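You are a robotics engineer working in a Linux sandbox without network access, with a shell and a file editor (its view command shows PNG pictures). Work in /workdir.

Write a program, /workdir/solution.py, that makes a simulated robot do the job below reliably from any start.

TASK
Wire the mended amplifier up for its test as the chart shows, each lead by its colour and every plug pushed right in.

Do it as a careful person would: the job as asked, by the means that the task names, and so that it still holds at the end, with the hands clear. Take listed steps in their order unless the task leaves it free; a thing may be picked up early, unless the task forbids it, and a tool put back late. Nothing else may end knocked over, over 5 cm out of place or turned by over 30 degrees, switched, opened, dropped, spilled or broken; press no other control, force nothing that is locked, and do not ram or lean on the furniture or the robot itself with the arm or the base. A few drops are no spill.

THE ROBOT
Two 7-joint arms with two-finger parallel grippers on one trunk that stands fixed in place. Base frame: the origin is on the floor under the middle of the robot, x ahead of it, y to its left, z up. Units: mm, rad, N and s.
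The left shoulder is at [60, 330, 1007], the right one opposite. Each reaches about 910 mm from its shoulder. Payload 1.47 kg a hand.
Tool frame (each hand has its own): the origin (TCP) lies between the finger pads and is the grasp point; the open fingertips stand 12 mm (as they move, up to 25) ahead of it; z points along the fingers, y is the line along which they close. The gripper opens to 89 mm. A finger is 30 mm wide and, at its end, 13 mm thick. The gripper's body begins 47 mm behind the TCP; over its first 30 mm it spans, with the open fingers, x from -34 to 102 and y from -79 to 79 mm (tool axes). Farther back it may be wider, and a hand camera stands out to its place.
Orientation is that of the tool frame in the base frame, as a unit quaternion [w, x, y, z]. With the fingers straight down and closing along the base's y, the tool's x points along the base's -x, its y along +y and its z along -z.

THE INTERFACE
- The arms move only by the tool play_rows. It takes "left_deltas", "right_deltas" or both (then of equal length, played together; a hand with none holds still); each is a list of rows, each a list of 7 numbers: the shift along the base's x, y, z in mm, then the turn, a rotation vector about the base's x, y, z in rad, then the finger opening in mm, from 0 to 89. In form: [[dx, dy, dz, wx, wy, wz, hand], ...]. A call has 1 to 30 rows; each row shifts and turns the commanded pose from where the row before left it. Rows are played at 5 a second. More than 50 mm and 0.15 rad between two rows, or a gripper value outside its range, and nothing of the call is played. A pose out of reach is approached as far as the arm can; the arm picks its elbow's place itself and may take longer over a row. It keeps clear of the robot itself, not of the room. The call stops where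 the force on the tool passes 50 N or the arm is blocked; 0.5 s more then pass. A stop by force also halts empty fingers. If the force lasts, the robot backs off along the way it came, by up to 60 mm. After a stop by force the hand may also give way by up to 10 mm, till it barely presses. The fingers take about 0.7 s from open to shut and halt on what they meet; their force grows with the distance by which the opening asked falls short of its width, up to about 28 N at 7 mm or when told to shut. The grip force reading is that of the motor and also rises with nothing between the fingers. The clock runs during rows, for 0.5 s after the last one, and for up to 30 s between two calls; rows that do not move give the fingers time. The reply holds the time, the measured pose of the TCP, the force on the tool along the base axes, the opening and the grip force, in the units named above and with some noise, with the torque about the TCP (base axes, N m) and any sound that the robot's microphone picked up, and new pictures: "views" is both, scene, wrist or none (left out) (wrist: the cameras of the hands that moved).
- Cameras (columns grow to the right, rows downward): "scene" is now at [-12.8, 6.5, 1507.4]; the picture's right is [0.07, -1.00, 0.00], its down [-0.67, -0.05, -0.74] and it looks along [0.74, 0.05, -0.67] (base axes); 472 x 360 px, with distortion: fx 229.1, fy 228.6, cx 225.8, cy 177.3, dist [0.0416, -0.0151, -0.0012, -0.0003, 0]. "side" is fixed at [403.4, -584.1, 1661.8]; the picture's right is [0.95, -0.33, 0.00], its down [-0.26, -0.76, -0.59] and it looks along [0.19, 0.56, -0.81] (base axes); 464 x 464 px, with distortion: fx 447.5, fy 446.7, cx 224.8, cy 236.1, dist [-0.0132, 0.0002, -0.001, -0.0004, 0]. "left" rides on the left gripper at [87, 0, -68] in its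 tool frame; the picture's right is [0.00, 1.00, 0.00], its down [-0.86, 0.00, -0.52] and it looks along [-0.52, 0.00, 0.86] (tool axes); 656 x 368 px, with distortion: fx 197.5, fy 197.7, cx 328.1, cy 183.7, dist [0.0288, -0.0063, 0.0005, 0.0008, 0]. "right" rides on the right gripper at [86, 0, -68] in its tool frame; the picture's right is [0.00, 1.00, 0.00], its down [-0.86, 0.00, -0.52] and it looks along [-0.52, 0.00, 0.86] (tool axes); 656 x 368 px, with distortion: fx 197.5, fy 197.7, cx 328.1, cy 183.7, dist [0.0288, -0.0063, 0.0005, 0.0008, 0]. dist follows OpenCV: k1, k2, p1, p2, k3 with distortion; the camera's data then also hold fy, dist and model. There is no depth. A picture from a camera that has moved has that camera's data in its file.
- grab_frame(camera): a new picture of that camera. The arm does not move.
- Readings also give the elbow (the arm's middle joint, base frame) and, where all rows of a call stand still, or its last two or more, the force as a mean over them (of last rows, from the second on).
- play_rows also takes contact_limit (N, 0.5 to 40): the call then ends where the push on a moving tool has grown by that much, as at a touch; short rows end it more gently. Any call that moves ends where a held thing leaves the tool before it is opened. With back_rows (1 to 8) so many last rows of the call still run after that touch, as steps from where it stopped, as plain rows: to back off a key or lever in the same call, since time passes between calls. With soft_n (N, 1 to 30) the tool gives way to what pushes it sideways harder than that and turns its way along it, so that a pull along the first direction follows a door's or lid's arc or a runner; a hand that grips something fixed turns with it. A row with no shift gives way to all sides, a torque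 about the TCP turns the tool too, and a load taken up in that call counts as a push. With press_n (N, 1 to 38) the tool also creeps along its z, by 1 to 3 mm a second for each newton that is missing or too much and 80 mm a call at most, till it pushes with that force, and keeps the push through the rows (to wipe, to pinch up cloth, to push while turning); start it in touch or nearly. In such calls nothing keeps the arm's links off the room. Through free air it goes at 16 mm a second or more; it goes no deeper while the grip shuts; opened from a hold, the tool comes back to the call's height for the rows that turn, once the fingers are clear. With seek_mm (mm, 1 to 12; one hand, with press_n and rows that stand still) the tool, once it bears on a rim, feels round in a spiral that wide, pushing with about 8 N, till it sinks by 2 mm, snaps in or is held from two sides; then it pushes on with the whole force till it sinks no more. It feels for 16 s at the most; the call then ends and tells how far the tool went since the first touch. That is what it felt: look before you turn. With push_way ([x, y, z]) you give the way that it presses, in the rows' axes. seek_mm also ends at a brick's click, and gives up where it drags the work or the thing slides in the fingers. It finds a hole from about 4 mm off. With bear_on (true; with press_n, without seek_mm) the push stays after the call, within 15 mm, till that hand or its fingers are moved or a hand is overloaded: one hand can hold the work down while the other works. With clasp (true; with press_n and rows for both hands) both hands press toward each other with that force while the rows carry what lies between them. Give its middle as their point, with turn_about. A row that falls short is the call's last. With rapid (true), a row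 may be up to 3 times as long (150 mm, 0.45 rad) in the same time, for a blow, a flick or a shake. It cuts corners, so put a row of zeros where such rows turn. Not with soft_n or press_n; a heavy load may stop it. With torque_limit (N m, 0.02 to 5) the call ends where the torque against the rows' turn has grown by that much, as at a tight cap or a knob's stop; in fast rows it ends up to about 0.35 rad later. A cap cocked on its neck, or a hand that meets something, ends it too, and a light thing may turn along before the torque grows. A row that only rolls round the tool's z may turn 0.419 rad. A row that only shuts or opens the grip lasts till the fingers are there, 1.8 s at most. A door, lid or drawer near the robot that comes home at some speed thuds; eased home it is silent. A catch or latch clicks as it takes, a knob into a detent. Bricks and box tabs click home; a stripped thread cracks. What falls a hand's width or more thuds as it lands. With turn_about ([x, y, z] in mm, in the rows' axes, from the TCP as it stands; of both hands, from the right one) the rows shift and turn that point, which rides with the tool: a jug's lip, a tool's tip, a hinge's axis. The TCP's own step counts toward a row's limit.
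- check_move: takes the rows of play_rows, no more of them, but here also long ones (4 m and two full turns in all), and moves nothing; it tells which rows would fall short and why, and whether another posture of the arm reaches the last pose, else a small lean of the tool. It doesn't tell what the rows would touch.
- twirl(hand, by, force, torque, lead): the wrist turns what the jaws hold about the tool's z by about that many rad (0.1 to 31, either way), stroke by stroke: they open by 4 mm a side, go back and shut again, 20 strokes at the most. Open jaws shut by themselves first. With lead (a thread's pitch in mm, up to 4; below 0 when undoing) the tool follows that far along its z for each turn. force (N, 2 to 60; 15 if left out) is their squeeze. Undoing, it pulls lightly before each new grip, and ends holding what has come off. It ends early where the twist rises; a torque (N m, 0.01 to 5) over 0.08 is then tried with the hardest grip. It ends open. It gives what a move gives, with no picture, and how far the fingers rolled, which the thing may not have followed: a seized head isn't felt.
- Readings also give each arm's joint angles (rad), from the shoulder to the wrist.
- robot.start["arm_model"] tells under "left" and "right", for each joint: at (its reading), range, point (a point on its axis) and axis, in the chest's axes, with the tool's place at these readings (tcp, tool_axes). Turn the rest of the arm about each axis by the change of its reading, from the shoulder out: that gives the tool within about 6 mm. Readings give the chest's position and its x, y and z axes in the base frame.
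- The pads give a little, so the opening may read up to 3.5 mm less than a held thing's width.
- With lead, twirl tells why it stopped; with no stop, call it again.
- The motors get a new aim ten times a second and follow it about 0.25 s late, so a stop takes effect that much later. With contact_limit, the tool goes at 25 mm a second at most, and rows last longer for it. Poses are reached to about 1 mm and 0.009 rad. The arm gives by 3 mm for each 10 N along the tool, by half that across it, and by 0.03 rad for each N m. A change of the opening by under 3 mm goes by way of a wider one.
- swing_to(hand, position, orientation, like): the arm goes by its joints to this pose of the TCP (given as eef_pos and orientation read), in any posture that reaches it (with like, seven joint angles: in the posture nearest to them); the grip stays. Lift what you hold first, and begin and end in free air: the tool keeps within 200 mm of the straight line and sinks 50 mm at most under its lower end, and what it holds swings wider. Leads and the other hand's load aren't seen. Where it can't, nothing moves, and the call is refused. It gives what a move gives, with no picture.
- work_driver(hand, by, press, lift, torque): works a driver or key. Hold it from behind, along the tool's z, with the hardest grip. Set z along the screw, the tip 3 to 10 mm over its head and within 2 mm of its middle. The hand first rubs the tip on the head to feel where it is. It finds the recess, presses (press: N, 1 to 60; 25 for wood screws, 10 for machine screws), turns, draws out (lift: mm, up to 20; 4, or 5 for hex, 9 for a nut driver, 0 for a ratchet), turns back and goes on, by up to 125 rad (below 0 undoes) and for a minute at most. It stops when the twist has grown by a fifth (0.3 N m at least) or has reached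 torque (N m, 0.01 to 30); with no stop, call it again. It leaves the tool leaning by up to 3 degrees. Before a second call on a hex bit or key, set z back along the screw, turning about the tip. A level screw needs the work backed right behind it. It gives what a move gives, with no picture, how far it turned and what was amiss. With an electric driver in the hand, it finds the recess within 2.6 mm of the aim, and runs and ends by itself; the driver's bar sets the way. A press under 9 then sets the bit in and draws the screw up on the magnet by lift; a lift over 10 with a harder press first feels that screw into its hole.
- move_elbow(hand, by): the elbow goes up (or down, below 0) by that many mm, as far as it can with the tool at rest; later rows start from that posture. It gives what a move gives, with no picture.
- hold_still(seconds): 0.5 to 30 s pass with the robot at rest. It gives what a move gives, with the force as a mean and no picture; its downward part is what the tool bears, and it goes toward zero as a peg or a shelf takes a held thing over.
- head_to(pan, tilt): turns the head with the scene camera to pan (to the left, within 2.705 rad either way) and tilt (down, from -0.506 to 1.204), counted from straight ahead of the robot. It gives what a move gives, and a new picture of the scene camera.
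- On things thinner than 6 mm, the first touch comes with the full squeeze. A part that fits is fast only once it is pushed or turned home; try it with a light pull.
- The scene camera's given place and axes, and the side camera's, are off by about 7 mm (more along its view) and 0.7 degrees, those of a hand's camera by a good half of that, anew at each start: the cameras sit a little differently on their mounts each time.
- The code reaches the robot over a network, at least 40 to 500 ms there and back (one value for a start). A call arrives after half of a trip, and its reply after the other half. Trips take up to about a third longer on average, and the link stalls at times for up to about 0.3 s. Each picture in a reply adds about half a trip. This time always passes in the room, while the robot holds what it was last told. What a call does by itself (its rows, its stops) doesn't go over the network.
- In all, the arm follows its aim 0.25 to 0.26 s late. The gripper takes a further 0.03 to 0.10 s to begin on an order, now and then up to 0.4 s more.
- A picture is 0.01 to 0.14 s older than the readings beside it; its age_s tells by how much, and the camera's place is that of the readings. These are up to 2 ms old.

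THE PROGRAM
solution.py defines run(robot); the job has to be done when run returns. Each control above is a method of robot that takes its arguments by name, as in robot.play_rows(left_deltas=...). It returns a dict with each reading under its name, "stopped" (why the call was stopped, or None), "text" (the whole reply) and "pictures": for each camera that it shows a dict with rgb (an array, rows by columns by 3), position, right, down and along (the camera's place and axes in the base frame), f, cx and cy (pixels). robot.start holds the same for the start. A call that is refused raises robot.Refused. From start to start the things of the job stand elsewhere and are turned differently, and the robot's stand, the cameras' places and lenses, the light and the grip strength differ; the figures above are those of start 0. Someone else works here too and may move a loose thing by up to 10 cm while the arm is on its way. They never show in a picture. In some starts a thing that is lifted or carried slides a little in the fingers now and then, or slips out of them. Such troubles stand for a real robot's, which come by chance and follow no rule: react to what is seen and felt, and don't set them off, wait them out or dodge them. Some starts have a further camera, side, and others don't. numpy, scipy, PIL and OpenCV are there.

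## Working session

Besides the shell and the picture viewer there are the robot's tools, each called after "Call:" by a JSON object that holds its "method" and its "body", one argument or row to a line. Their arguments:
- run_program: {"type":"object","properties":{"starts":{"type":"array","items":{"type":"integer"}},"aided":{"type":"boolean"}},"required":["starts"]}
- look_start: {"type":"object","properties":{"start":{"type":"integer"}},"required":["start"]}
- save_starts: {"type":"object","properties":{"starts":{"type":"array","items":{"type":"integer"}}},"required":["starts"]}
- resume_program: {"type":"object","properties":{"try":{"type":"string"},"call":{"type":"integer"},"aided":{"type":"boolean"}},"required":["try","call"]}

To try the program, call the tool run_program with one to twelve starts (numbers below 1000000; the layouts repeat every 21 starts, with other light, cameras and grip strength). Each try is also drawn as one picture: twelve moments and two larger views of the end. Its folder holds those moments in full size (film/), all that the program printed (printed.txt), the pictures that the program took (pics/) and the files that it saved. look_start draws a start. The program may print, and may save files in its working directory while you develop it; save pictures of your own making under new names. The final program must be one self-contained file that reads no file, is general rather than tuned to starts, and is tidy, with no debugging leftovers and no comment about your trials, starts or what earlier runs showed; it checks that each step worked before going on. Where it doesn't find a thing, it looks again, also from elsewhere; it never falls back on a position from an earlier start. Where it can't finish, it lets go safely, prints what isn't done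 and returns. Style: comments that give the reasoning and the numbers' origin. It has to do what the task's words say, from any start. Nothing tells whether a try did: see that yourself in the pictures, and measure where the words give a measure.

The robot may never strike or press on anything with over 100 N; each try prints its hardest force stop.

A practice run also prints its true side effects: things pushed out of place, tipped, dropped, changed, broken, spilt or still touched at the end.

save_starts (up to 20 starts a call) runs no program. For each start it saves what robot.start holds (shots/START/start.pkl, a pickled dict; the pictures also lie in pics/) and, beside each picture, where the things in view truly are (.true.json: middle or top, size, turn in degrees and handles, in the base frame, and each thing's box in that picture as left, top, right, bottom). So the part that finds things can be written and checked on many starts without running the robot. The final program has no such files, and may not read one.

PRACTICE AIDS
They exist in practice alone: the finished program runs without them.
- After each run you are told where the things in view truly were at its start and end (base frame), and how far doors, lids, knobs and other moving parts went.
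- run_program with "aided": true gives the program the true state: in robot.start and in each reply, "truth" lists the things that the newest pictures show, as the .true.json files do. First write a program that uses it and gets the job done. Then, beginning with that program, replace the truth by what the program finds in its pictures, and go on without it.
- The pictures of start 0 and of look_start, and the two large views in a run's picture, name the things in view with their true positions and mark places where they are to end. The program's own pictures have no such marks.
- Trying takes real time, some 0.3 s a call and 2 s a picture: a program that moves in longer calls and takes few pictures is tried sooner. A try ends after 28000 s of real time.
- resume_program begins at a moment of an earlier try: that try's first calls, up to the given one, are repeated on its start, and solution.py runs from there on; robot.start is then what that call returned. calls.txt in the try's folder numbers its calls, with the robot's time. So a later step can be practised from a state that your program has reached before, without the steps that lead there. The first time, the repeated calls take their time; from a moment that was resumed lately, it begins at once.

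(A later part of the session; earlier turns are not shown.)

```bash
cd /workdir && cat src/a_base.py src/b_bench.py
```

```text
"""Wire the amplifier up for its test as the chart shows."""
import functools
import itertools

import cv2
import numpy as np
from scipy.optimize import least_squares, linear_sum_assignment
from scipy.spatial.transform import Rotation

HANDS = ("left", "right")
SIDE = {"left": 1.0, "right": -1.0}
UP = np.array([0.0, 0.0, 1.0])


class Trouble(Exception):
    """A step did not work out; the caller may try it again in another way."""


# ---------------------------------------------------------------- geometry

def vec(*values):
    return np.array(values, float)


def norm(v):
    return float(np.linalg.norm(v))


def turn(rotvec):
    return Rotation.from_rotvec(rotvec).as_matrix()


def turn_of(matrix):
    return Rotation.from_matrix(matrix).as_rotvec()


def about_z(degrees):
    return turn(UP * np.radians(degrees))


def heading(degrees):
    return about_z(degrees)[:, 0]


def bearing(v):
    return float(np.degrees(np.arctan2(v[1], v[0])))


def wrap(degrees):
    return (degrees + 180.0) % 360.0 - 180.0


def tool_axes(yaw, lean):
    """The hand's axes. With no lean the fingers point down and the camera looks along
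    the heading `yaw`; a lean tips the fingers that way too, which lowers the camera."""
    return about_z(yaw) @ turn([0.0, -np.radians(lean), 0.0]) @ np.diag([-1.0, 1.0, -1.0])


def box_corners(low, high):
    return np.array(list(itertools.product(*zip(low, high))), float)


def peak(scores):
    """Row and column of the highest score, refined by a parabola; None at the border."""
    i, j = np.unravel_index(np.argmax(scores), scores.shape)
    if not (0 < i < scores.shape[0] - 1 and 0 < j < scores.shape[1] - 1):
        return None

    def vertex(a, b, c):
        return 0.5 * (a - c) / min(a - 2 * b + c, -1e-9)

    return i + vertex(*scores[i - 1:i + 2, j]), j + vertex(*scores[i, j - 1:j + 2])


# ---------------------------------------------------------------- cameras

class View:
    """One picture of a hand camera, with the error of its mount taken out."""

    def __init__(self, picture, hand, pose, opening):
        self.hand, self.pose, self.opening = hand, pose, opening
        self.rgb = np.asarray(picture["rgb"], np.uint8)
        self.told_position = np.array(picture["position"], float)
        self.told_axes = np.array([picture[k] for k in ("right", "down", "along")], float).T
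        self.focal = vec(picture["f"], picture.get("fy", picture["f"]))
        self.middle = vec(picture["cx"], picture["cy"])
        self.lens = np.array(picture.get("dist", np.zeros(5)), float)
        self.mount(np.zeros(6))

    def mount(self, error):
        """Apply a mount error: shift (mm) and turn (mrad) in the camera's own axes."""
        self.position = self.told_position + self.told_axes @ error[:3]
        self.axes = self.told_axes @ turn(error[3:] * 1e-3)
        return self

    def pixels(self, points):
        """Where points show. What lies behind or far beside the camera lands off the picture."""
        p = (np.asarray(points, float) - self.position) @ self.axes
        depth = np.maximum(p[..., 2], np.hypot(p[..., 0], p[..., 1]) / 2.4 + 1e-6)
        x, y = p[..., 0] / depth, p[..., 1] / depth
        k1, k2, p1, p2, k3 = self.lens
        rr = x * x + y * y
        gain = 1 + rr * (k1 + rr * (k2 + rr * k3))
        u = x * gain + 2 * p1 * x * y + p2 * (rr + 2 * x * x)
        v = y * gain + 2 * p2 * x * y + p1 * (rr + 2 * y * y)
        return np.stack([u, v], -1) * self.focal + self.middle

    def rays(self, pixels):
        matrix = np.diag([*self.focal, 1.0])
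        matrix[:2, 2] = self.middle
        flat = cv2.undistortPointsIter(np.asarray(pixels, float).reshape(-1, 1, 2), matrix, self.lens,
                                       None, None, (cv2.TERM_CRITERIA_COUNT, 20, 0)).reshape(-1, 2)
        return np.c_[flat, np.ones(len(flat))] @ self.axes.T

    def at_height(self, pixels, z):
        rays = self.rays(pixels)
        return self.position + rays * ((z - self.position[2]) / rays[:, 2])[:, None]

    def mm_per_pixel(self, point):
        return float((point - self.position) @ self.axes[:, 2] / self.focal[0])

    def outline(self, points, mask=None):
        """Paint the convex outline of points into a mask of the picture's size."""
        mask = np.zeros(self.rgb.shape[:2], np.uint8) if mask is None else mask
        cv2.fillConvexPoly(mask, cv2.convexHull(np.round(self.pixels(points)).astype(np.int32)), 1)
        return mask

    def own_hand(self):
        """Mask of what the hand hides from its own camera."""
        position, axes = self.pose
        mask = np.zeros(self.rgb.shape[:2], np.uint8)
        for low, high in gripper_boxes(self.opening)[:-1]:
            self.outline(position + box_corners(low, high) @ axes.T, mask)
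        return cv2.dilate(mask, np.ones((5, 5), np.uint8))

    def sample(self, points, image=None):
        """The picture (or a map made from it) at the places where a grid of points shows."""
        uv = self.pixels(points).astype(np.float32)
        return cv2.remap(self.rgb if image is None else image, uv[..., 0], uv[..., 1], cv2.INTER_LINEAR)


def level_grid(middle, half_x, half_y, step, yaw=0.0):
    """Points of a level rectangle; rows run along the heading `yaw`, columns across it."""
    along, across = np.meshgrid(np.arange(-round(half_x / step), round(half_x / step) + 1) * step,
                                np.arange(-round(half_y / step), round(half_y / step) + 1) * step,
                                indexing="ij")
    return middle + along[..., None] * heading(yaw) + across[..., None] * heading(yaw + 90)


def gripper_boxes(opening):
    """The hand as boxes in its own frame: fingers, their links, the body and last the camera.
    The fingers ride on 55 mm links, so their tips go from 12 mm (open) to 25 mm ahead."""
    gap = opening / 2
    tip = -30 + np.sqrt(55.0 ** 2 - (gap - 9) ** 2)
    boxes = []
    for s in (-1, 1):
        boxes.append(((-15, s * gap, tip - 42), (15, s * (gap + 13), tip)))
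        boxes.append(((-17, s * min(gap + 2, 12), -50), (17, s * (gap + 36), tip - 38)))
    return boxes + [((-24, -72, -100), (24, 72, -47)), ((-34, -52, -150), (34, 52, -62)),
                    ((66, -19, -100), (102, 19, -60))]


# ---------------------------------------------------------------- the instruments

# Measured in close pictures, in mm from the bench top under the middle of the amplifier's
# front row: back, left, up. Each instrument: its left side, its right side, its height.
CASES = {"generator": (263, 177, 48), "supply": (164, 76, 56), "amplifier": (64, -64, 42),
         "meter": (-75, -145, 38), "speaker": (-155, -255, 54)}
CASE_FRONT, CASE_BACK = -25, 105
SHADES = {"generator": 0.5, "supply": 0.9, "amplifier": 0.18, "meter": 0.7, "speaker": 0.5}  # In green light.
# Each socket: its instrument, how far back and left it is, and whether its ring is red.
SOCKETS = {
    "generator OUT": ("generator", 0, 235, True), "generator COM": ("generator", 0, 205, False),
    "supply +12 V": ("supply", 0, 135, True), "supply 0 V": ("supply", 0, 105, False),
    "amplifier V+": ("amplifier", 45, 45, True), "amplifier GND": ("amplifier", 45, 15, False),
    "amplifier SPK+": ("amplifier", 45, -45, True), "amplifier IN": ("amplifier", 0, 45, True),
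    "amplifier COM": ("amplifier", 0, 15, False), "amplifier SPK-": ("amplifier", 0, -45, False),
    "meter A": ("meter", 0, -95, True), "meter COM": ("meter", 0, -125, False),
    "speaker -": ("speaker", 0, -190, False), "speaker +": ("speaker", 0, -220, True)}
LAYOUT = {name: vec(back, left, CASES[case][2]) for name, (case, back, left, _) in SOCKETS.items()}


def find_socket(view, name, guess, reach, rings_only=False):
    """The pixel of a socket that lies within `reach` mm of `guess`, or None.

    In green light every socket looks alike: a dark disc with pale rings 2.3 to 3.3 mm and
    7 to 8 mm from its middle. The rings give the truest middle; the disc against its case
    serves where a soft lens has blurred them away."""
    u, v = view.pixels(guess)
    ray = guess - view.position
    height, width = view.rgb.shape[:2]
    if not (10 < u < width - 10 and 10 < v < height - 10) or -ray[2] < 0.45 * norm(ray):
        return None
    step, half = 0.25, 10.0
    radius = np.linalg.norm(level_grid(np.zeros(3), half, half, step), axis=-1)
    zones = np.digitize(radius, [2.3, 3.3, 7.0, 8.1])
    patch = view.sample(level_grid(guess, reach + half, reach + half, step), view.rgb[..., 1].astype(np.float32))
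    for shades, blur, rim, least in (([0, 1, 0, 1, 0], 0.7, 7.9, 0.7),
                                     ([0.05, 0.5, 0.12, 0.6, SHADES[SOCKETS[name][0]]], 1.3, 8.8, 0.85)):
        drawing = cv2.GaussianBlur(np.float32(shades)[zones], (0, 0), blur * norm(ray) / view.focal[0] / step)
        scores = cv2.matchTemplate(patch, drawing, cv2.TM_CCOEFF_NORMED, mask=np.float32(radius < rim))
        scores = np.nan_to_num(scores, posinf=0.0, neginf=0.0)
        at = peak(scores)
        if at is not None and scores.max() > least:
            return view.pixels(guess + vec(at[0] * step - reach, at[1] * step - reach, 0))
        if rings_only:
            break
    return None


class Bench:
    """Where the instruments stand, and how each hand camera really sits on its mount."""

    def __init__(self):
        self.origin, self.yaw = None, 0.0
        self.mounts = {hand: np.zeros(6) for hand in HANDS}
        self.offsets = {name: np.zeros(3) for name in SOCKETS}
        self.sightings = []

    @property
    def top(self):
        return self.origin[2]

    def place(self, local):
        return self.origin + np.asarray(local, float) @ about_z(self.yaw).T

    def local(self, points):
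        return (np.asarray(points, float) - self.origin) @ about_z(self.yaw)

    def socket(self, name):
        return self.place(LAYOUT[name]) + self.offsets[name]

    def recognise(self, view):
        """Find the row by its seven red sockets. Any two red spots, taken for two of them,
        fix its place, turn and height; the guess that explains the most spots wins."""
        rgb = view.rgb.astype(np.float32) + 8
        red = (rgb[..., 0] > 1.9 * np.maximum(rgb[..., 1], rgb[..., 2])).astype(np.uint8)
        _, _, stats, spots = cv2.connectedComponentsWithStats(red)
        spots = spots[(stats[:, 4] >= 10) & (stats[:, 2:4].max(1) < 30)]
        if len(spots) < 5:
            return False
        rays = view.rays(spots)
        slopes = rays[:, :2] / -np.minimum(rays[:, 2:], -1e-3)
        reds = np.array([LAYOUT[name] for name in SOCKETS if SOCKETS[name][3]])
        best = (0.0, None, None)
        for a, b in itertools.combinations(reds, 2):
            for i, j in itertools.permutations(range(len(spots)), 2):
                drop = 300.0
                for _ in range(3):
                    span = slopes[i] * (drop - a[2]) - slopes[j] * (drop - b[2])
                    drop = a[2] + (drop - a[2]) * norm((a - b)[:2]) / max(norm(span), 1e-6)
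                yaw = wrap(bearing(span) - bearing(a - b))
                if abs(yaw) > 45 or not 120 < drop < 600:
                    continue
                origin = view.position + vec(*slopes[i] * (drop - a[2]), a[2] - drop) - about_z(yaw) @ a
                shown = view.pixels(origin + reds @ about_z(yaw).T)
                misses = np.linalg.norm(shown[:, None] - spots, axis=-1).min(1)
                score = np.exp(-(misses / 4) ** 2).sum()
                if score > best[0]:
                    best = (score, origin, yaw)
        if best[0] < 4.2:
            return False
        _, self.origin, self.yaw = best
        return True

    def sight(self, view, reach, names=SOCKETS):
        """Note the sockets that a picture shows; their number is returned."""
        view.mount(self.mounts[view.hand])
        found = {name: find_socket(view, name, self.socket(name), reach) for name in names}
        found = {name: pixel for name, pixel in found.items() if pixel is not None}
        if found:
            self.sightings.append((view, found))
        return len(found)

    def adjust(self):
        """Fit the row's place and both mounts to all sightings. Seen with the hand turned
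        different ways, a mount's error shifts the sockets differently and so gives itself
        away. Weights: a sighting is good to 0.15 px; a mount is off by some 4 mm and 7 mrad."""
        names = list(SOCKETS)
        spread = np.r_[np.tile([4, 4, 4, 7, 7, 7], 2), np.full(3 * len(names), 1.0)]

        def adopt(x):
            self.origin, self.yaw = x[:3].copy(), x[3]
            self.mounts = dict(zip(HANDS, x[4:16].reshape(2, 6).copy()))
            self.offsets = dict(zip(names, x[16:].reshape(-1, 3).copy()))

        def misses(x):
            adopt(x)
            axes = about_z(self.yaw)
            places = {name: self.origin + axes @ LAYOUT[name] + self.offsets[name] for name in names}
            errors = [(view.mount(self.mounts[view.hand]).pixels([places[name] for name in found])
                       - list(found.values())).ravel() / 0.15 for view, found in self.sightings]
            return np.concatenate(errors + [x[4:] / spread])

        first = np.r_[self.origin, self.yaw, *self.mounts.values(), *self.offsets.values()]
        fit = least_squares(misses, first, loss="soft_l1", f_scale=2.0, xtol=1e-5, ftol=1e-5)
        return 0.15 * float(np.median(np.abs(misses(fit.x)[:-len(spread)])))
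```

```bash
cd /workdir && cat src/c_leads.py src/c_chart.py src/d_arm.py src/e_job.py src/dbg.py; cat ed.py n.sh
```

```text
# ---------------------------------------------------------------- the leads

MAT = ((-165, -575), (190, 593))  # Corners of the mat as far back as the chart, in bench axes.
# Hue of each lead against the mat, in degrees. White and black go by brightness instead.
HUES = {"red": 5, "yellow": 55, "green": 132, "blue": -144, "purple": -72}
COLOURS = (*HUES, "white", "black")
# A plug, measured in close pictures: its radius along its axis, counted forward from the
# shoulder where the pin comes out. From behind: cable, cone and body.
PLUG_RADIUS, PIN_LENGTH = 5.5, 15.0
PLUG_PROFILE = ((-54, -39, -38, -27.5, -27, 0), (1.8, 1.8, 2.2, 4.2, PLUG_RADIUS, PLUG_RADIUS))
ALONG, ASIDE = np.meshgrid(np.arange(-50, 12.1), np.arange(-9, 9.1), indexing="ij")


@functools.lru_cache(maxsize=None)
def plug_outline(slant, blur):
    """A plug as it shows on a sheet through its axis, to a camera `slant` degrees off that axis.
    Each ring of the plug shows as an ellipse; together they make its outline."""
    rings = np.arange(-54, 0.1, 0.5)
    gaps = np.hypot((ALONG[..., None] - rings) * np.tan(np.radians(min(slant, 76))), ASIDE[..., None])
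    return np.clip(0.5 - (gaps - np.interp(rings, *PLUG_PROFILE)).min(-1) / blur, 0, 1)


def tint_strength(ratio, colour):
    """How strongly each pixel has this colour, from its log ratio to a grey ground.
    A lead of that colour gives 0.4 to 1.4."""
    r, g, b = np.moveaxis(ratio, -1, 0)
    tint = (2 * r - g - b) / np.sqrt(6) + 1j * (g - b) / np.sqrt(2)
    if colour in HUES:
        tint = tint * np.exp(-1j * np.radians(HUES[colour]))
        strength = tint.real - 3 * np.maximum(np.abs(tint.imag) - 0.15 * tint.real - 0.02, 0)
    else:
        level = (r + g + b) / 3
        strength = np.minimum(level if colour == "white" else -level - 0.3, 0.6)
        strength -= 5 * np.maximum(np.abs(tint) - 0.2, 0)
    return np.maximum(strength, 0).astype(np.float32)


class Look:
    """A picture of the bench, sorted into the leads' colours."""

    def __init__(self, view, bench):
        self.view, self.bench = view.mount(bench.mounts[view.hand]), bench
        self.hidden = view.own_hand()
        for left, right, height in CASES.values():
            view.outline(bench.place(box_corners((CASE_FRONT, right, 0), (CASE_BACK, left, height))), self.hidden)
        self.ratio = self.against_mat()
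        self.open, self.strengths = (1 - self.hidden).astype(np.float32), {}

    def against_mat(self):
        """The log ratio of each pixel to the bare mat around it, which is free of the light's
        colour and of soft shadows. The mat's colour is found by leaving out what differs."""
        (front, right), (back, left) = MAT
        corners = np.array([(front, right, 0), (back, right, 0), (back, left, 0), (front, left, 0)])
        rim = np.linspace(corners, np.roll(corners, -1, 0), 40, axis=1).reshape(-1, 3)
        sight = np.zeros_like(self.hidden)
        cv2.fillPoly(sight, [np.round(self.view.pixels(self.bench.place(rim))).astype(np.int32)], 1)
        sight = sight > self.hidden
        log = np.log(self.view.rgb.astype(np.float32) + 10)
        if sight.sum() < 100:
            return np.zeros_like(log)
        tint = log - log.mean(-1, keepdims=True)
        grey = sight & (np.linalg.norm(tint - np.median(tint[sight], 0), axis=-1) < 0.1)
        bare, usual = grey, np.median(log[sight], 0)
        for spread, tolerance in ((16, 0.4), (10, 0.2), (7, 0.2)):
            weight = bare.astype(np.float32)
            mat = cv2.GaussianBlur(log * weight[..., None], (0, 0), spread) + 1e-3 * usual
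            mat /= cv2.GaussianBlur(weight, (0, 0), spread)[..., None] + 1e-3
            bare = grey & (np.linalg.norm(log - mat, axis=-1) < tolerance)
        return log - mat

    def strength(self, colour):
        """Two maps of the picture: how strong the colour is, and what is not hidden."""
        if colour not in self.strengths:
            # Closing fills the gleam that runs down a plug's back.
            closed = cv2.morphologyEx(tint_strength(self.ratio, colour), cv2.MORPH_CLOSE,
                                      cv2.getStructuringElement(cv2.MORPH_ELLIPSE, (5, 5)))
            self.strengths[colour] = np.dstack([closed * self.open, self.open])
        return self.strengths[colour]

    def misfit(self, plug):
        """Seen less expected outline of a plug, and how much of the plug is in sight."""
        ray = plug.middle - self.view.position
        across = np.cross(plug.axis, ray)
        slant = np.degrees(np.arctan2(norm(across), abs(plug.axis @ ray)))
        expected = plug_outline(4 * round(slant / 4), 1 + round(2 * self.view.mm_per_pixel(plug.middle)) / 2)
        sheet = plug.shoulder + ALONG[..., None] * plug.axis + ASIDE[..., None] * across / norm(across)
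        seen, sight = np.moveaxis(self.view.sample(sheet, self.strength(plug.colour)), -1, 0)
        in_sight = (sight * expected).sum() / expected.sum()
        sight = sight * ((ALONG < 0) | (np.abs(ASIDE) > 3))  # The bare pin may look any colour.
        level = max((seen * expected ** 4).sum() / max((sight * expected ** 4).sum(), 1), 0.35)
        misses = (np.clip(seen / level * 2 - 0.5, 0, 1) - expected) * sight / np.sqrt((expected ** 2).sum())
        return misses.ravel(), in_sight

    def score(self, plug):
        """1 for a perfect match. Plugs give over 0.85; cables and the bench's edge under 0.75."""
        misses, in_sight = self.misfit(plug)
        return in_sight - misses @ misses / max(in_sight, 0.1)

    def plugs(self, colour, least):
        """The plugs of a colour that lie on the bench, the surest first."""
        (front, right), (back, left) = MAT
        grid = level_grid(self.bench.place(((front + back) / 2, (left + right) / 2, PLUG_RADIUS)),
                          (back - front) / 2 + 15, (left - right) / 2 + 15, 1.0, self.bench.yaw)
        flat = np.minimum(self.view.sample(grid, self.strength(colour))[..., 0], 1.0)
        # A plug's body fills a small square, unlike a cable, and leaves a large one mostly bare.
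        body = cv2.morphologyEx(flat, cv2.MORPH_OPEN, np.ones((6, 6), np.uint8))
        body = cv2.GaussianBlur(body, (0, 0), 3) - 2 * cv2.blur(body, (61, 61))
        body[np.linalg.norm(grid - self.view.position, axis=-1) > 420] = 0
        found = []
        for _ in range(8):
            i, j = np.unravel_index(np.argmax(body), body.shape)
            if body[i, j] < 0.15:
                break
            cv2.circle(body, (int(j), int(i)), 16, 0, -1)
            # Body and cone look much alike from either end, so both ways round are fitted.
            line = max(range(0, 360, 20), key=lambda yaw: self.score(Plug(colour, grid[i, j], yaw)))
            for yaw in (line, line + 180):
                guesses = [Plug(colour, grid[i, j] + ahead * heading(yaw), yaw + turned)
                           for ahead in range(-6, 13, 3) for turned in (-10, 0, 10)]
                found.append(max(guesses, key=self.score).fitted([self]))
        return distinct(plug for plug in found if plug.score > least)


class Plug:
    """A loose plug. Its pin points along the heading `yaw` and `dip` degrees down."""

    def __init__(self, colour, middle, yaw, dip=0.0):
        self.colour, self.middle, self.yaw, self.dip, self.score = colour, middle, yaw, dip, 0.0
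        self.axis = heading(yaw) * np.cos(np.radians(dip)) - UP * np.sin(np.radians(dip))
        self.shoulder = middle + 15 * self.axis

    def lowest(self):
        """The height of its lowest point: the pin's tip or either end of the body."""
        return min(self.shoulder[2] + along * self.axis[2] - radius * np.cos(np.radians(self.dip))
                   for along, radius in ((PIN_LENGTH, 2.0), (0.0, PLUG_RADIUS), (-27.0, PLUG_RADIUS)))

    def fitted(self, looks):
        """The plug near this one that fits the pictures best. Height and dip need two."""
        # The unknowns are counted from 100, which makes the trial steps 0.5 mm and 2 degrees.
        def moved(x):
            dx, dy, turned, dz, dipped = np.r_[x - 100, 0, 0][:5]
            return Plug(self.colour, self.middle + vec(dx, dy, dz), self.yaw + 4 * turned, self.dip + 4 * dipped)

        plug = moved(least_squares(lambda x: np.concatenate([look.misfit(moved(x))[0] for look in looks]),
                                   np.full(3 if len(looks) == 1 else 5, 100.0),
                                   diff_step=0.005, max_nfev=12 * len(looks), xtol=1e-3 / len(looks) ** 2).x)
        plug.score = float(np.mean([look.score(plug) for look in looks]))
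        return plug


def distinct(plugs):
    kept = []
    for plug in sorted(plugs, key=lambda p: -p.score):
        if all(norm(plug.middle - other.middle) > 18 for other in kept):
            kept.append(plug)
    return kept


# ---------------------------------------------------------------- the chart

# The board, measured in close pictures: half its width and how far it leans back. It draws
# the instruments from above, 0.771 times as wide, with the front sockets 114 mm up its face
# and the rear ones 171 mm.
BOARD_HALF, BOARD_LEAN = 210.7, np.radians(29.5)
DRAWN = {name: vec(0.771 * left - 2.6, 171.2 if back else 114.1) for name, (_, back, left, _) in SOCKETS.items()}


def on_board(bench, stands, spots):
    """Spots (left, up) of a board whose foot stands at (back, left, yaw) in bench axes."""
    back, left, yaw = np.moveaxis(np.asarray(stands)[..., None, :], -1, 0)
    depth, cos, sin = spots[..., 1] * np.sin(BOARD_LEAN), np.cos(np.radians(yaw)), np.sin(np.radians(yaw))
    return bench.place(np.stack(np.broadcast_arrays(
        back + cos * depth - sin * spots[..., 0], left + sin * depth + cos * spots[..., 0],
        5 + spots[..., 1] * np.cos(BOARD_LEAN)), -1))


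def find_board(view, bench):
    """Where the board stands, or None. Its foot and sides are brighter inside than outside."""
    light = np.log(view.mount(bench.mounts[view.hand]).rgb[..., 1] + np.float32(10))
    steps = np.linspace(0, 1, 9)[:, None]
    rim = np.concatenate([(BOARD_HALF, 20) + steps * (0, 150), (-BOARD_HALF, 20) + steps * (0, 150),
                          (-180, 0) + steps * (360, 0)])
    inward = np.repeat([(-1, 0), (1, 0), (0, 1)], len(steps), axis=0)
    stand = vec(210, 0, 0)
    for reach, step, margin in (((80, 250, 24), (8, 8, 4), 9), ((12, 12, 4), (1, 1, 0.5), 2.5)):
        stands = stand + np.array(list(itertools.product(*[np.arange(-r, r + 0.1, s) for r, s in zip(reach, step)])))
        inner, outer = (view.sample(on_board(bench, stands, rim + side * margin * inward), light) for side in (1, -1))
        edges = np.where(outer > 0, np.minimum(inner - outer, 0.8), 0).reshape(len(stands), 3, -1).mean(-1)
        best = np.argmax(edges.sum(-1))
        stand = stands[best]
    return stand if edges[best].min() > 0.15 else None


def chart_votes(view, bench, stand):
    """For each socket and colour, how surely such a line leaves that socket on the chart.
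    Lines leave upward or sideways, or go down behind the socket's name."""
    stubs = ((0, 1, 8, 20), (1, 0, 8, 15), (-1, 0, 8, 15), (0, -1, 27, 39))
    face = np.stack(np.meshgrid(np.arange(-200.0, 200, 8), np.arange(80.0, 200, 8)), -1)
    log = np.log(view.rgb + np.float32(10))
    ratio = log - np.median(view.sample(on_board(bench, stand, face), log), (0, 1))
    votes = np.zeros((len(SOCKETS), len(COLOURS)))
    for j, colour in enumerate(COLOURS):
        strength = tint_strength(ratio, colour)
        for (i, name), (x, y, near, far) in itertools.product(enumerate(SOCKETS), stubs):
            stub = DRAWN[name] + np.linspace(near, far, 7)[:, None, None] * (x, y)
            line = view.sample(on_board(bench, stand, stub + np.arange(-3.0, 4)[:, None] * (y, x)), strength)
            votes[i, j] = max(votes[i, j], np.percentile(line.max(1), 25))
    # A white line hardly shows on white paper, so white goes to the sockets with no other line.
    votes[:, COLOURS.index("white")] = 0.15
    return votes


def chart_from(votes):
    """The two sockets of each colour, or None unless every socket clearly has its own."""
    rows, columns = linear_sum_assignment(np.repeat(votes, 2, axis=1), maximize=True)
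    if (votes.argmax(1)[rows] != columns // 2).any():
        return None
    names = np.array(list(SOCKETS))
    return {colour: names[columns // 2 == j].tolist() for j, colour in enumerate(COLOURS)}


# ---------------------------------------------------------------- the arms

class Arm:
    """One arm. Its aim is kept as a place, a yaw and a lean (see tool_axes)."""

    def __init__(self, robot, hand):
        self.robot, self.hand, self.reply = robot, hand, robot.start
        self.shoulder = vec(60, 330 * SIDE[hand], 1007)
        self.grip = 89.0
        self.snapped = self.popped = False  # Heard: a plug going home, a plug coming out.
        self.aim_here()

    def read(self, what):
        return self.reply[f"{self.hand}_{what}"]

    @property
    def pose(self):
        w, x, y, z = self.read("orientation")
        return np.array(self.read("eef_pos"), float), Rotation.from_quat([x, y, z, w]).as_matrix()

    def aim_here(self):
        """Take the measured pose for the aim, as the robot does after a stop."""
        self.position, self.axes = self.pose
        self.yaw = self.wound(self.position, bearing(self.axes[:, 1]) - 90)
        self.lean = float(np.degrees(np.arctan2(self.axes[:, 2] @ heading(self.yaw), -self.axes[2, 2])))

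    def easy_yaw(self, position):
        """The yaw at which the last joint is in the middle of its range: the camera then
        looks back at the shoulder. The hand can turn nearly half a turn from it either way."""
        return bearing(position - self.shoulder) + 180

    def wound(self, position, yaw):
        return self.easy_yaw(position) + wrap(yaw - self.easy_yaw(position))

    def spare(self, position, yaw, lean):
        """How far (mm) a pose lies within reach. Upper arm and forearm span 645 mm; the wrist
        is 247 mm behind the TCP and 76 mm to one side of the tool's axis. The last joint's
        turn counts too, with 5 mm to the degree."""
        fingers = tool_axes(yaw, lean)[:, 2]
        span = position - 247 * fingers - self.shoulder
        along = span @ fingers
        stretch = np.hypot(along, np.sqrt(max(span @ span - along ** 2, 0)) - 76)
        return min(645 - stretch, 5 * (160 - abs(wrap(yaw - self.easy_yaw(position)))))

    def rows_to(self, stops, step):
        """Rows through stops of (place, yaw, lean); None keeps the value."""
        rows, position, axes, yaw, lean = [], self.position, self.axes, self.yaw, self.lean
        for place, new_yaw, new_lean in stops:
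            place = position if place is None else np.asarray(place, float)
            new_yaw = yaw if new_yaw is None else self.wound(place, new_yaw)
            new_lean = lean if new_lean is None else new_lean
            askew = turn_of(tool_axes(yaw, lean).T @ axes)
            angle = np.radians(np.hypot(new_yaw - yaw, new_lean - lean)) + norm(askew)
            count = int(max(1, np.ceil(norm(place - position) / step), np.ceil(angle / 0.14)))
            for t in np.arange(1, count + 1) / count:
                new_axes = tool_axes(yaw + t * (new_yaw - yaw), lean + t * (new_lean - lean)) @ turn((1 - t) * askew)
                rows.append([*(place - position) / count, *turn_of(new_axes @ axes.T), self.grip])
                axes = new_axes
            position, yaw, lean = place, new_yaw, new_lean
        return rows, (position, axes, yaw, lean)

    def listen(self, reply):
        heard = "".join(line for line in reply["text"].splitlines() if line.startswith("heard"))
        self.snapped |= "snap" in heard
        self.popped |= "pop" in heard
        return reply

    def play(self, rows, **options):
        rows = [[float(value) for value in row] for row in rows]
        self.reply = self.listen(self.robot.play_rows(**{self.hand + "_deltas": rows}, **options))
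        return not self.reply["stopped"]

    def still(self, count):
        return [[0, 0, 0, 0, 0, 0, self.grip]] * count

    def go(self, *stops, step=40.0, rest=0, **options):
        """Move through the stops and rest for some rows; False if the arm was stopped or fell short."""
        rows, aim = self.rows_to(stops, step)
        rows += self.still(rest)
        for first in range(0, len(rows), 30):
            if not self.play(rows[first:first + 30], **options):
                self.aim_here()
                return False
        position, axes = self.pose
        if "out of reach" in self.reply["text"] and (
                norm(position - aim[0]) > 4 or norm(turn_of(axes @ aim[1].T)) > 0.03):
            self.aim_here()
            return False
        self.position, self.axes, self.yaw, self.lean = aim
        return True

    def shift(self, by, **options):
        return self.go((self.position + by, None, None), **options)

    def swing(self, place):
        """Go there by the joints, fingers down. This also undoes the twists that an arm
        gathers along rows: it ends with the elbow up and the wrist straight."""
        x, y, z, w = Rotation.from_matrix(tool_axes(self.easy_yaw(place), 0)).as_quat()
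        try:
            self.reply = self.listen(self.robot.swing_to(
                hand=self.hand, position=place.tolist(), orientation=[w, x, y, z],
                like=[0.6, 0.1, -0.5, 1.9, 0.1, 1.1, 0.0]))
        except self.robot.Refused:
            return False
        self.aim_here()
        return not self.reply["stopped"]

    def set_grip(self, opening):
        self.grip = opening
        self.play(self.still(2))
        return self.read("grip_width")

    def picture(self):
        picture = self.listen(self.robot.grab_frame(camera=self.hand))["pictures"][self.hand]
        return View(picture, self.hand, self.pose, self.read("grip_width"))


# ---------------------------------------------------------------- looking round

CAMERA = vec(87, 0, -68)  # In the hand's frame.
TRAVEL = 180.0  # Above the bench: clear of the cases (56 mm), their plugs and most loops of cable.


class Lookout:
    """Moves the two arms about, one at a time, and keeps what their cameras saw."""

    def __init__(self, robot):
        self.bench, self.arms = Bench(), {hand: Arm(robot, hand) for hand in HANDS}
        self.busy, self.last_seen, self.chart = set(HANDS), {}, None
        self.litter = {colour: np.empty((0, 3)) for colour in COLOURS}

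    def park(self, arm):
        """Raise the empty hand and take it to its own side, clear of the bench and the other arm."""
        place = vec(350, 460 * SIDE[arm.hand], 1060)
        if arm.position[2] < 1000:
            arm.go((vec(*arm.position[:2], 1000), None, None))
        if not arm.swing(place):
            print("      swing refused")
            arm.go((place, arm.easy_yaw(place), 0))
            arm.swing(place)
        self.busy.discard(arm.hand)

    def use(self, hand):
        for other in self.busy - {hand}:
            self.park(self.arms[other])
        self.busy.add(hand)
        return self.arms[hand]

    def travel(self, arm, place, yaw, lean):
        """Take the empty hand to a pose: up, across and down."""
        z = max(self.bench.top + TRAVEL, place[2])
        stops = [(vec(*arm.position[:2], z), None, None)] * bool(arm.position[2] < self.bench.top + TRAVEL - 5)
        stops += [(vec(*place[:2], z), yaw, lean)] + [(place, None, None)] * bool(z > place[2])
        if not arm.go(*stops, rest=2):
            raise Trouble("the arm did not get to its place")

    def note(self, look):
        """Keep the points of a 2 mm grid on the bench that each colour covers."""
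        grid = level_grid(self.bench.place((10, 10, 2)), 176, 584, 2.0, self.bench.yaw)

        def in_sight(points):
            near = np.linalg.norm(points - look.view.position, axis=-1) < 400
            return near & (look.view.sample(points, look.open) > 0.99)

        sight = in_sight(grid)
        for colour, old in self.litter.items():
            covered = sight & (look.view.sample(grid, look.strength(colour))[..., 0] > 0.35)
            kept = old[~in_sight(old[None])[0]] if len(old) else old
            self.litter[colour] = np.concatenate([kept, grid[covered]])
        return look

    def look_at(self, place, hand=None):
        """Look down on a place from 275 mm, which shows some 300 mm to either side."""
        arm = self.use(hand or ("left" if place[1] > 0 else "right"))
        yaw, arm.grip = self.bench.yaw + 180, 89.0
        self.travel(arm, vec(*place[:2], self.bench.top + 275) - tool_axes(yaw, -20) @ CAMERA, yaw, -20)
        return self.note(Look(arm.picture(), self.bench))

    def find_bench(self, arm):
        """Look for the instruments, first from straight ahead, then from other places."""
        side = SIDE[arm.hand]
        for x, y, z in ((580, 100, 940), (560, 0, 1020), (500, 200, 1060), (640, 100, 1060), (480, -50, 1100)):
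            arm.go((vec(x, y * side, z), 0, 0), rest=2)
            view = arm.picture()
            if (self.bench.origin is not None or self.bench.recognise(view)) and self.bench.sight(view, 14) >= 4:
                return view
            if not self.bench.sightings:
                self.bench.origin = None
        raise Trouble("the instruments were not found")

    def survey(self):
        """Measure the sockets and both cameras, read the chart and see where the leads lie."""
        bench, overhead, frontal = self.bench, [], []
        for hand in HANDS:
            arm, side = self.use(hand), SIDE[hand]
            overhead.append(self.find_bench(arm))
            bench.adjust()
            for local, lean, views in (((-20, 390 * side, 190), -20, overhead), ((-70, 110 * side, 140), -25, overhead),
                                       ((-110, 60 * side, 140), -75, frontal)):
                arm.go((bench.place(local), bench.yaw + 180, lean), rest=2)
                views.append(arm.picture())
                bench.sight(views[-1], 14)
                error = bench.adjust()
        print("bench", bench.origin, round(bench.yaw, 2), "error", round(error, 2))
        self.read_chart(frontal)
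        looks = [self.note(Look(view, bench)) for view in overhead]
        for colour in COLOURS:
            plugs = distinct(plug for look in looks for plug in look.plugs(colour, 0.8))
            print("  ", colour, plugs[:3])
            self.last_seen[colour] = plugs[0].middle if plugs else bench.place((-90, 0, 0))

    def read_chart(self, views):
        """Read the chart from the pictures at hand; if in doubt, from closer with either hand."""
        closer = [("right", -40), ("left", 40), ("right", 40), ("left", -40)]
        while True:
            stands = [(view, find_board(view, self.bench)) for view in views]
            votes = [chart_votes(view, self.bench, stand) for view, stand in stands if stand is not None]
            self.chart = chart_from(np.mean(votes, 0)) if votes else None
            print("chart", [stand for _, stand in stands], self.chart == KNOWN)
            if self.chart:
                return
            if not closer:
                raise Trouble("the chart could not be read")
            hand, left = closer.pop(0)
            arm = self.use(hand)
            self.travel(arm, self.bench.place((20, left, TRAVEL)), self.bench.yaw + 180, -80)
            views = [arm.picture()]

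    def clutter(self, colours, middle, yaw, half_x, half_y):
        """The area (mm^2) that these leads cover within a rectangle on the bench."""
        area = 0.0
        for colour in colours:
            local = (self.litter[colour] - middle) @ about_z(yaw)
            area += 4.0 * np.sum((np.abs(local[:, 0]) < half_x) & (np.abs(local[:, 1]) < half_y))
        return area

import pickle, time, os, builtins
np.set_printoptions(precision=1,suppress=True,linewidth=200)
KNOWN={'red': ['supply +12 V', 'amplifier V+'], 'yellow': ['generator OUT', 'amplifier IN'], 'green': ['generator COM', 'amplifier COM'], 'blue': ['amplifier SPK+', 'meter A'], 'purple': ['amplifier SPK-', 'speaker -'], 'white': ['meter COM', 'speaker +'], 'black': ['supply 0 V', 'amplifier GND']}
Plug.__repr__=lambda p:f"({p.middle[0]:.0f},{p.middle[1]:.0f},{p.middle[2]:.1f} y{wrap(p.yaw):.0f} d{p.dip:.0f} s{p.score:.2f})"
SPY=[]
class Spy:
    def __init__(s,robot,verbose=True,log='calls.log'):
        s.f=open(log,'w'); SPY.append(s)
        s.r=robot; s.start=robot.start; s.Refused=robot.Refused; s.log=[('start',{},robot.start)]; s.n=0; s.verbose=verbose; s.t0=time.time()
    def __getattr__(s,name):
        f=getattr(s.r,name)
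        def g(**k):
            t=time.time(); o=f(**k); s.n+=1
            s.log.append((name,k,o))
            if s.verbose:
                extra=[l[:150].replace('the force on the tool changed by as much as was asked; the commanded pose now lies on the row','contact') for l in o['text'].split('\n') if not l.startswith(('left_','right_','time_s','chest','head pan','left joints','right joints','taken'))]
                opts={a:b for a,b in k.items() if not a.endswith('_deltas')}
                hs=[h for h in HANDS if h+'_deltas' in k or k.get('hand')==h]
                line=f"#{s.n} {name[:5]} {' '.join(f'{a[:4]}={b}' for a,b in opts.items()) if name!='swing_to' else ''}"
                if 'time_s' in o and name not in ('check_move','grab_frame'):
                    line+=f" t={o['time_s']}"
                    for h in hs: line+=f" {h[0]} n={len(k.get(h+'_deltas',[]))} p={np.array(o[h+'_eef_pos'])} F={np.array(o[h+'_force'])} w={o[h+'_grip_width']} q={np.array(o[h+'_joint angles'])}"
                print(' '.join(line.split()), *( ['>>',extra] if extra else []),file=s.f,flush=True)
                heard=[l for l in extra if 'heard' in l and l!='heard: snap']
                if heard: print('      ',heard)
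            return o
        return g
    def save(s):
        pickle.dump(s.log,open('log.pkl','wb')); print('real time',round(time.time()-s.t0))

_out=open('notes.txt','w')
def print(*a,**k):
    if 'file' in k: return builtins.print(*a,**k)
    builtins.print(f'#{SPY[0].n if SPY else 0}',*a,file=_out,flush=True)
s=None; p=None
def load(f):
    global s,p; p='src/'+f; s=open(p).read()
def save(): open(p,'w').write(s)
def rep(a,b,cnt=1):
    global s
    assert s.count(a)>=1,a
    s=s.replace(a,b,cnt)
def between(a,b,new):
    global s
    i=s.index(a); j=s.index(b,i) if b else len(s); s=s[:i]+new+s[j:]
# condensed notes: only the unusual lines
for r in "$@"; do for d in runs/${r}*; do echo "== $d"; grep -E "TROUBLE|CRASH|MISSING|real time|seek.*False|snap False|unplug|put down|carry:|heard|refused|Error|sweep st|plough st|tug|short of|snap True proud ([1-9]|-[2-9])|check: bare (\[.+\]|.*True)|flip [0-9]+ lean -?[0-9]" $d/notes.txt | uniq -f1 | awk '{k=$0; sub(/^#[0-9]+/,"",k); if (++c[k]<=2) print}' | sed 's/ \+/ /g' | cut -c1-${W:-130}; done; done
```

```bash
cd /workdir && ls runs | tail -8; grep -n -E "green|take|measured|tug|put down" runs/014_start7/notes.txt | sed -n 1,200p | grep -A30 -m1 "green look" | cut -c1-170; tail -2 runs/014_start7/calls.txt; grep "real time" runs/014_*/notes.txt; cat pics.py
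```

```text
013_start1
013_start3
013_start4
013_start6
014_start3
014_start4
014_start6
014_start7
83:#274 green look [-12.9 353.1] [(657,362,747.8 y169 d0 s0.97), (646,311,747.8 y169 d0 s0.97)]
84:#274    left takes (657,362,747.8 y169 d0 s0.97) cost 133 flip 0 lean None
85:#278    measured (656,362,748.2 y169 d1 s0.97) low 0.1
86:#280    take: short 3.3 past 2.1 width 22.0 shoulder [-20.    0.   27.8] angle 8.1
87:#282 TROUBLE green lead: the fingers did not close on one plug
88:#286 green look [-13.1 352.2] [(657,362,747.8 y169 d0 s0.97), (646,311,747.8 y169 d0 s0.97)]
89:#286    left takes (657,362,747.8 y169 d0 s0.97) cost 333 flip 0 lean None
90:#290    measured (656,362,747.8 y169 d1 s0.97) low -0.4
91:#292    take: short 3.4 past 2.0 width 22.0 shoulder [-18.8   0.   27.7] angle 8.1
92:#294 TROUBLE green lead: the fingers did not close on one plug
93:#298 green look [-13.  352.3] [(646,311,747.8 y169 d0 s0.97), (657,362,747.8 y169 d0 s0.97)]
94:#298    left takes (657,362,747.8 y169 d0 s0.97) cost 517 flip 0 lean None
95:#302    measured (656,362,748.1 y169 d1 s0.97) low -0.0
96:#304    take: short 3.2 past 2.3 width 22.0 shoulder [-19.6   0.   27.6] angle 8.0
97:#306 TROUBLE green lead: the fingers did not close on one plug
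98:#310 green look [-24.2 301.1] [(657,362,747.8 y169 d0 s0.97), (646,311,747.8 y169 d0 s0.97)]
99:#310    left takes (657,362,747.8 y169 d0 s0.97) cost 737 flip 0 lean None
100:#314    measured (656,362,747.5 y169 d1 s0.97) low -0.7
101:#316    take: short 3.1 past 2.3 width 22.0 shoulder [-19.6  -0.   27.6] angle 8.2
102:#318 TROUBLE green lead: the fingers did not close on one plug
103:#322 green look [-13.3 352.2] [(657,362,747.8 y169 d0 s0.97), (646,311,747.8 y169 d0 s0.97)]
104:#322    tug 82.05710576124602 (797,333,744.3 y162 d0 s1.00)
105:#326    put down 30.123616659370356 (680,430,747.8 y140 d0 s1.00)
106:#336 green look [  9.2 420.4] [(607,287,747.8 y-134 d0 s0.97), (580,384,747.8 y-112 d0 s0.94)]
107:#336    left takes (580,384,747.8 y-112 d0 s0.94) cost 169 flip 0 lean None
108:#340    measured (581,385,749.7 y-112 d3 s0.92) low 1.1
109:#343    take: short 0.0 past 5.4 width 12.3 shoulder [-19.   -0.   24.4] angle 8.3
118:#384 green look [-105.  150.] [(572,157,747.8 y124 d0 s0.97)]
119:#384    left takes (572,157,747.8 y124 d0 s0.97) cost -67 flip 0 lean None
120:#388    measured (571,158,751.7 y124 d18 s0.97) low -1.6
121:#391    take: short -0.4 past 9.9 width 11.9 shoulder [-20.1   0.   19.5] angle 17.5
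545 1157.0 s play_rows
546 1157.2 s grab_frame
runs/014_start3/notes.txt:#1306 real time 4584
runs/014_start4/notes.txt:#528 real time 1537
runs/014_start6/notes.txt:#505 real time 1389
runs/014_start7/notes.txt:#546 real time 1575
from off import *
# pics.py run call...  : pictures by Spy call number
run=sys.argv[1]; L=pickle.load(open(f'runs/{run}/log.pkl','rb')); ims=[]
for a in sys.argv[2:]:
    if a.startswith('@'): run=a[1:]; L=pickle.load(open(f'runs/{run}/log.pkl','rb')); continue
    n=int(a)
    while not L[n][2].get('pictures'): n+=1
    im=np.array(list(L[n][2]['pictures'].values())[-1]['rgb'],np.uint8).copy(); cv2.putText(im,f'{run} #{n}',(5,18),0,0.6,(255,255,0),1); ims.append(im)
montage('a',ims,2)
```

```bash
cd /workdir && python3 pics.py 014_start7 274 276 && sed -n '321,331p' runs/014_start7/calls.log | cut -c1-150
```

```text
#321 play_ t=696.9 l n=10 p=[596.2 361.1 922.4] F=[-0.3 0.1 0.1] w=88.6 q=[ 0.1 0.1 -0.2 2.2 0.1 0.5 -0.1]
#322 grab_ came=left
#323 play_ t=700.9 l n=9 p=[795.8 332.5 859.2] F=[ 0.2 -0.2 -0.7] w=21.5 q=[ 0. 0.9 -0.1 1.1 0.2 0.9 -0.4]
#324 play_ t=703.0 l n=7 p=[796.3 332.1 784.7] F=[-0.3 0.1 -0.2] w=21.5 q=[ 0. 1. -0.1 1.2 0.2 0.8 -0.5]
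#325 play_ cont=3 t=705.6 l n=9 p=[794.5 334.4 770.2] F=[0.2 0.5 0.9] w=21.5 q=[ 0. 1. -0.1 1.2 0.2 0.7 -0.5] >> ["stopped in row 9 (left hand): conta
#326 play_ t=707.0 l n=2 p=[794.5 334.4 770.2] F=[-0.1 -0.6 -0.1] w=2.7 q=[ 0. 1. -0.1 1.2 0.2 0.7 -0.5]
#327 play_ t=709.9 l n=9 p=[678.3 432.4 832. ] F=[0.2 0. 0.4] w=2.7 q=[-0.1 0.5 -0.1 1.8 0.3 0.6 -0.7]
#328 play_ t=711.3 l n=3 p=[678.6 432. 832.5] F=[0.4 1.2 0.3] w=2.7 q=[-0.2 0.6 0. 1.7 0.3 0.7 -1.1]
#329 play_ t=712.7 l n=3 p=[678.9 429.6 787.7] F=[0.3 0.3 0.2] w=2.7 q=[-0.3 0.6 0.1 1.7 0.3 0.6 -1.1]
#330 play_ cont=3 t=715.2 l n=9 p=[679.5 430.4 769.6] F=[ 0.6 -0.3 0.3] w=2.7 q=[-0.3 0.7 0.1 1.7 0.3 0.6 -1.2] >> ["stopped in row 9 (left hand): con
#331 play_ t=717.3 l n=2 p=[679.1 430.3 770.1] F=[ 1.3 -0.4 2.8] w=21.5 q=[-0.3 0.7 0.1 1.7 0.3 0.6 -1.2]
```

View /workdir/v/a.png

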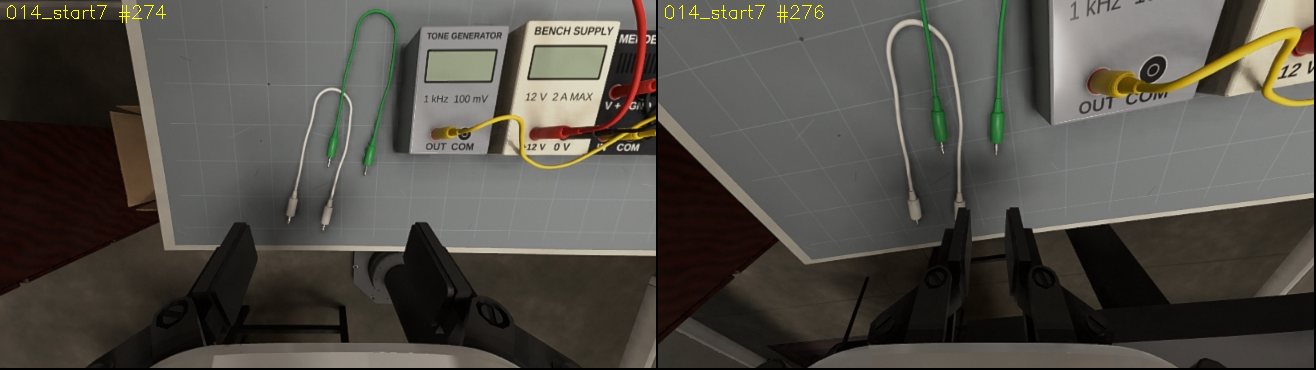

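```bash
cd /workdir && grep -h "push: snap" runs/01[234]_*/notes.txt | awk '{print $4, $6}' | sort -k1,1 -k2,2n | uniq -c | awk '{printf "%s:%s(%s) ", $2,$3,$1}'; echo; grep -h -B3 -A1 "push: snap True proud \(0.[6-9]\|1\.\)" runs/014_*/notes.txt | cut -c1-220; cat t15.py; python3 t15.py 014_start4 014_start6 014_start7 | cut -c1-150
```

```text
False:1.7(3) False:2.1(1) False:2.2(1) False:2.3(1) False:5.2(1) False:11.4(2) False:11.5(5) False:11.6(6) False:11.7(3) False:11.8(2) False:11.9(1) True:-1.9(1) True:-1.3(1) True:-0.5(1) True:-0.3(4) True:-0.2(10) True:-0.1(6) True:-0.0(4) True:0.0(7) True:0.1(11) True:0.2(7) True:0.3(1) True:0.5(1) True:1.0(1) True:11.4(2) True:11.5(9) True:11.6(14) True:11.7(9) True:11.8(6) True:11.9(6) True:12.0(1) True:12.1(1) True:12.3(3) True:12.4(3) True:12.8(1) 
#133    gauge 1.4 F [ 1.2 -0.3  1.3]
#137    entry: off [0.2 0.6 2.8] left 12.1 F [ 0.5 -0.6  0.4]
#138    seek: [ 0.2 -0.3  2. ] False
#141    push: snap True proud 1.0 F -0.7 w 11.4 [-2.1 -0.3  2.8] 1.0*
#146    AFTER amplifier SPK+
from off import *
import re
np.set_printoptions(precision=0)
for run in sys.argv[1:]:
    L=pickle.load(open(f'runs/{run}/log.pkl','rb')); b=pickle.load(open(f'runs/{run}/bench.pkl','rb'))['origin']; col=None
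    N=open(f'runs/{run}/notes.txt').read().split('\n')
    for i,l in enumerate(N):
        m=re.match(r'#(\d+) (\w+) look',l)
        if m: col=m[2]
        m=re.match(r'#(\d+) +trail at (.*)',l)
        if m:
            n=int(m[1]); out=[]; top=max(range(n+1,n+4),key=lambda k:(round(max(L[k][2].get(h+'_eef_pos',[0,0,0])[2] for h in('left','right'))/20),k))
            for k in (top,top+1,top+2,top+4):
                T=[np.array(t['centre'])-b for t in L[k][2].get('truth',[]) if t['name']==col+' plug']
                if len(T)==2: out.append(min(T,key=lambda c:c[2]))
            nx=next(x for x in N[i:] if ' look ' in x)
            print(run[9:],col,m[2],*out,[(int(x)-round(b[0]),int(y)-round(b[1]),w) for x,y,w in re.findall(r'\((\d+),(-?\d+),\S+ (y-?\d+)',nx)[:1]])
4 red [-140.  155.    0.] [-118.  144.   87.] [-108.  132.    7.] [-106.  132.    7.] [-109.  119.    6.] [(-81, 113, 'y124')]
4 blue [-140.  125.    0.] [-114.  129.   86.] [-114.  111.    7.] [-115.  110.    7.] [-119.  103.    6.] [(-96, 89, 'y122')]
4 black [-150.  125.    0.] [-164.  130.   81.] [-148.  105.    7.] [-149.  106.    7.] [-148.   93.    7.] [(-125, 80, 'y131')]
4 yellow [-150.  215.    0.] [-135.  213.   85.] [-121.  196.    7.] [-120.  194.    6.] [-122.  182.    6.] [(-88, 154, 'y114')]
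4 purple [-140. -215.    0.] [(-90, -191, 'y-127')]
4 green [-140.  185.    0.] [-116.  189.   82.] [-113.  175.    7.] [-113.  173.    7.] [-119.  169.    6.] [(-121, 159, 'y121')]
4 white [-150. -295.    0.] [(-107, -236, 'y-119')]
6 red [-140. -105.    0.] [-113.  -96.   86.] [-106.  -88.    7.] [-106.  -86.    7.] [-110.  -80.    6.] [(-81, -71, 'y-127')]
6 blue [-140.  125.    0.] [-112.  126.   87.] [-106.  111.    8.] [-107.  110.    7.] [-112.  104.    6.] [(-90, 94, 'y125')]
6 black [-140.  185.    0.] [-117.  183.   83.] [-113.  166.    7.] [-114.  165.    7.] [-110.  141.    6.] [(-93, 131, 'y117')]
6 yellow [-140.  215.    0.] [-115.  210.   85.] [-118.  198.    7.] [-119.  196.    7.] [-114.  170.    6.] [(-101, 159, 'y114')]
6 green [-140.  185.    0.] [-123.  185.   84.] [-113.  167.    8.] [-115.  166.    7.] [-112.  145.    7.] [(-98, 135, 'y115')]
6 purple [-140. -215.    0.] [(-125, -228, 'y-77')]
6 white [-150. -235.    0.] [(-111, -180, 'y-121')]
7 red [-140.  -65.    0.] [-113.  -61.   86.] [-105.  -50.    7.] [-104.  -50.    7.] [-111.  -43.    6.] [(-81, -40, 'y-122')]
7 blue [-140.  125.    0.] [-113.  122.   88.] [-104.  113.    7.] [-104.  112.    7.] [-110.  107.    6.] [(-90, 94, 'y122')]
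7 black [-140.  185.    0.] [-118.  182.   84.] [-118.  174.    7.] [-119.  172.    7.] [-115.  144.    7.] [(-96, 138, 'y118')]
7 yellow [-140.  215.    0.] [-121.  224.   87.] [-113.  196.    7.] [-113.  194.    7.] [-109.  171.    6.] [(-96, 161, 'y114')]
7 green [-140.  185.    0.] [-124.  181.   87.] [-115.  164.    7.] [-114.  160.    6.] [-117.  154.    6.] [(-99, 147, 'y124')]
7 purple [-140. -215.    0.] [(-90, -178, 'y-123')]
7 white [-150. -235.    0.] [(-105, -196, 'y-110')]
```

```bash
cd /workdir && grep -n -A14 "black look" runs/014_start4/notes.txt | head -18 | cut -c1-170; cat t19.py
```

```text
58:#178 black look [  -4.6 -392.2] [(648,-330,747.6 y157 d0 s0.92), (667,-282,747.6 y157 d0 s0.92)]
59-#178    right takes (648,-330,747.6 y157 d0 s0.92) cost 55 flip 0 lean None
60-#182    measured (646,-330,747.3 y158 d3 s0.79) low -1.0
61-#185    take: short 0.2 past 5.3 width 11.3 shoulder [-20.8  -0.   24.8] angle 8.1
62-#185    trail at [-150.  125.    0.]
63-#195    gauge -0.6 F [0.1 0.6 0.5]
64-#199    entry: off [ 0.2 -1.3  3. ] left 7.5 F [ 0.7 -0.2 -2.2]
65-#204    push: snap True proud -0.0 F -3.0 w 11.3 [-4.9 -4.7  7.7] 5.1 [-3.8 -5.2  8.5] 0.0* [-5.8 -5.5 14. ] 0.0* [-3.3 -1.9 14.7] -0.0*
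66-#209    AFTER amplifier GND
67:#213 black look [-115.   90.] [(546,190,747.6 y131 d0 s0.92)]
68-#213    left takes (546,190,747.6 y131 d0 s0.92) cost -64 flip 0 lean None
69-#217    measured (546,190,748.2 y131 d2 s0.82) low 0.0
70-#220    take: short -0.1 past 5.7 width 12.0 shoulder [-20.8   0.   24.5] angle 7.8
71-#220    throw back from [-120.2   73.    26.7]
72-#224    gauge 0.6 F [-0.5  0.8  0.5]
73-#228    entry: off [1.  0.4 3.7] left 8.0 F [ 0.2  0.6 -2.2]
74-#232    push: snap True proud 0.0 F -1.8 w 11.6 [-5.8  0.9  8.8] 4.3 [-1.  2. 12.] -0.1* [-2.6 -1.  16.1] 0.0*
75-#237    AFTER supply 0 V
from off import *
# both plugs of a colour, bench-local, per call
run,col,a,b=sys.argv[1],sys.argv[2],int(sys.argv[3]),int(sys.argv[4])
L=pickle.load(open(f'runs/{run}/log.pkl','rb')); o0=pickle.load(open(f'runs/{run}/bench.pkl','rb'))['origin']
np.set_printoptions(precision=0,suppress=True)
for n in range(a,b+1):
    name,k,o=L[n]
    if name!='play_rows': continue
    h='left' if 'left_deltas' in k else 'right'; p=np.array(o[h+'_eef_pos'])
    T=sorted([t for t in o.get('truth',[]) if t['name']==col+' plug'],key=lambda t:np.linalg.norm(np.array(t['centre'])-p))
    print(n,h[0],p-o0,'F',np.array(o[h+'_force']),*[f"{np.array(t['centre'])-o0} t{t['tilt']}" for t in T],(o['stopped'] or '')[:70])
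```

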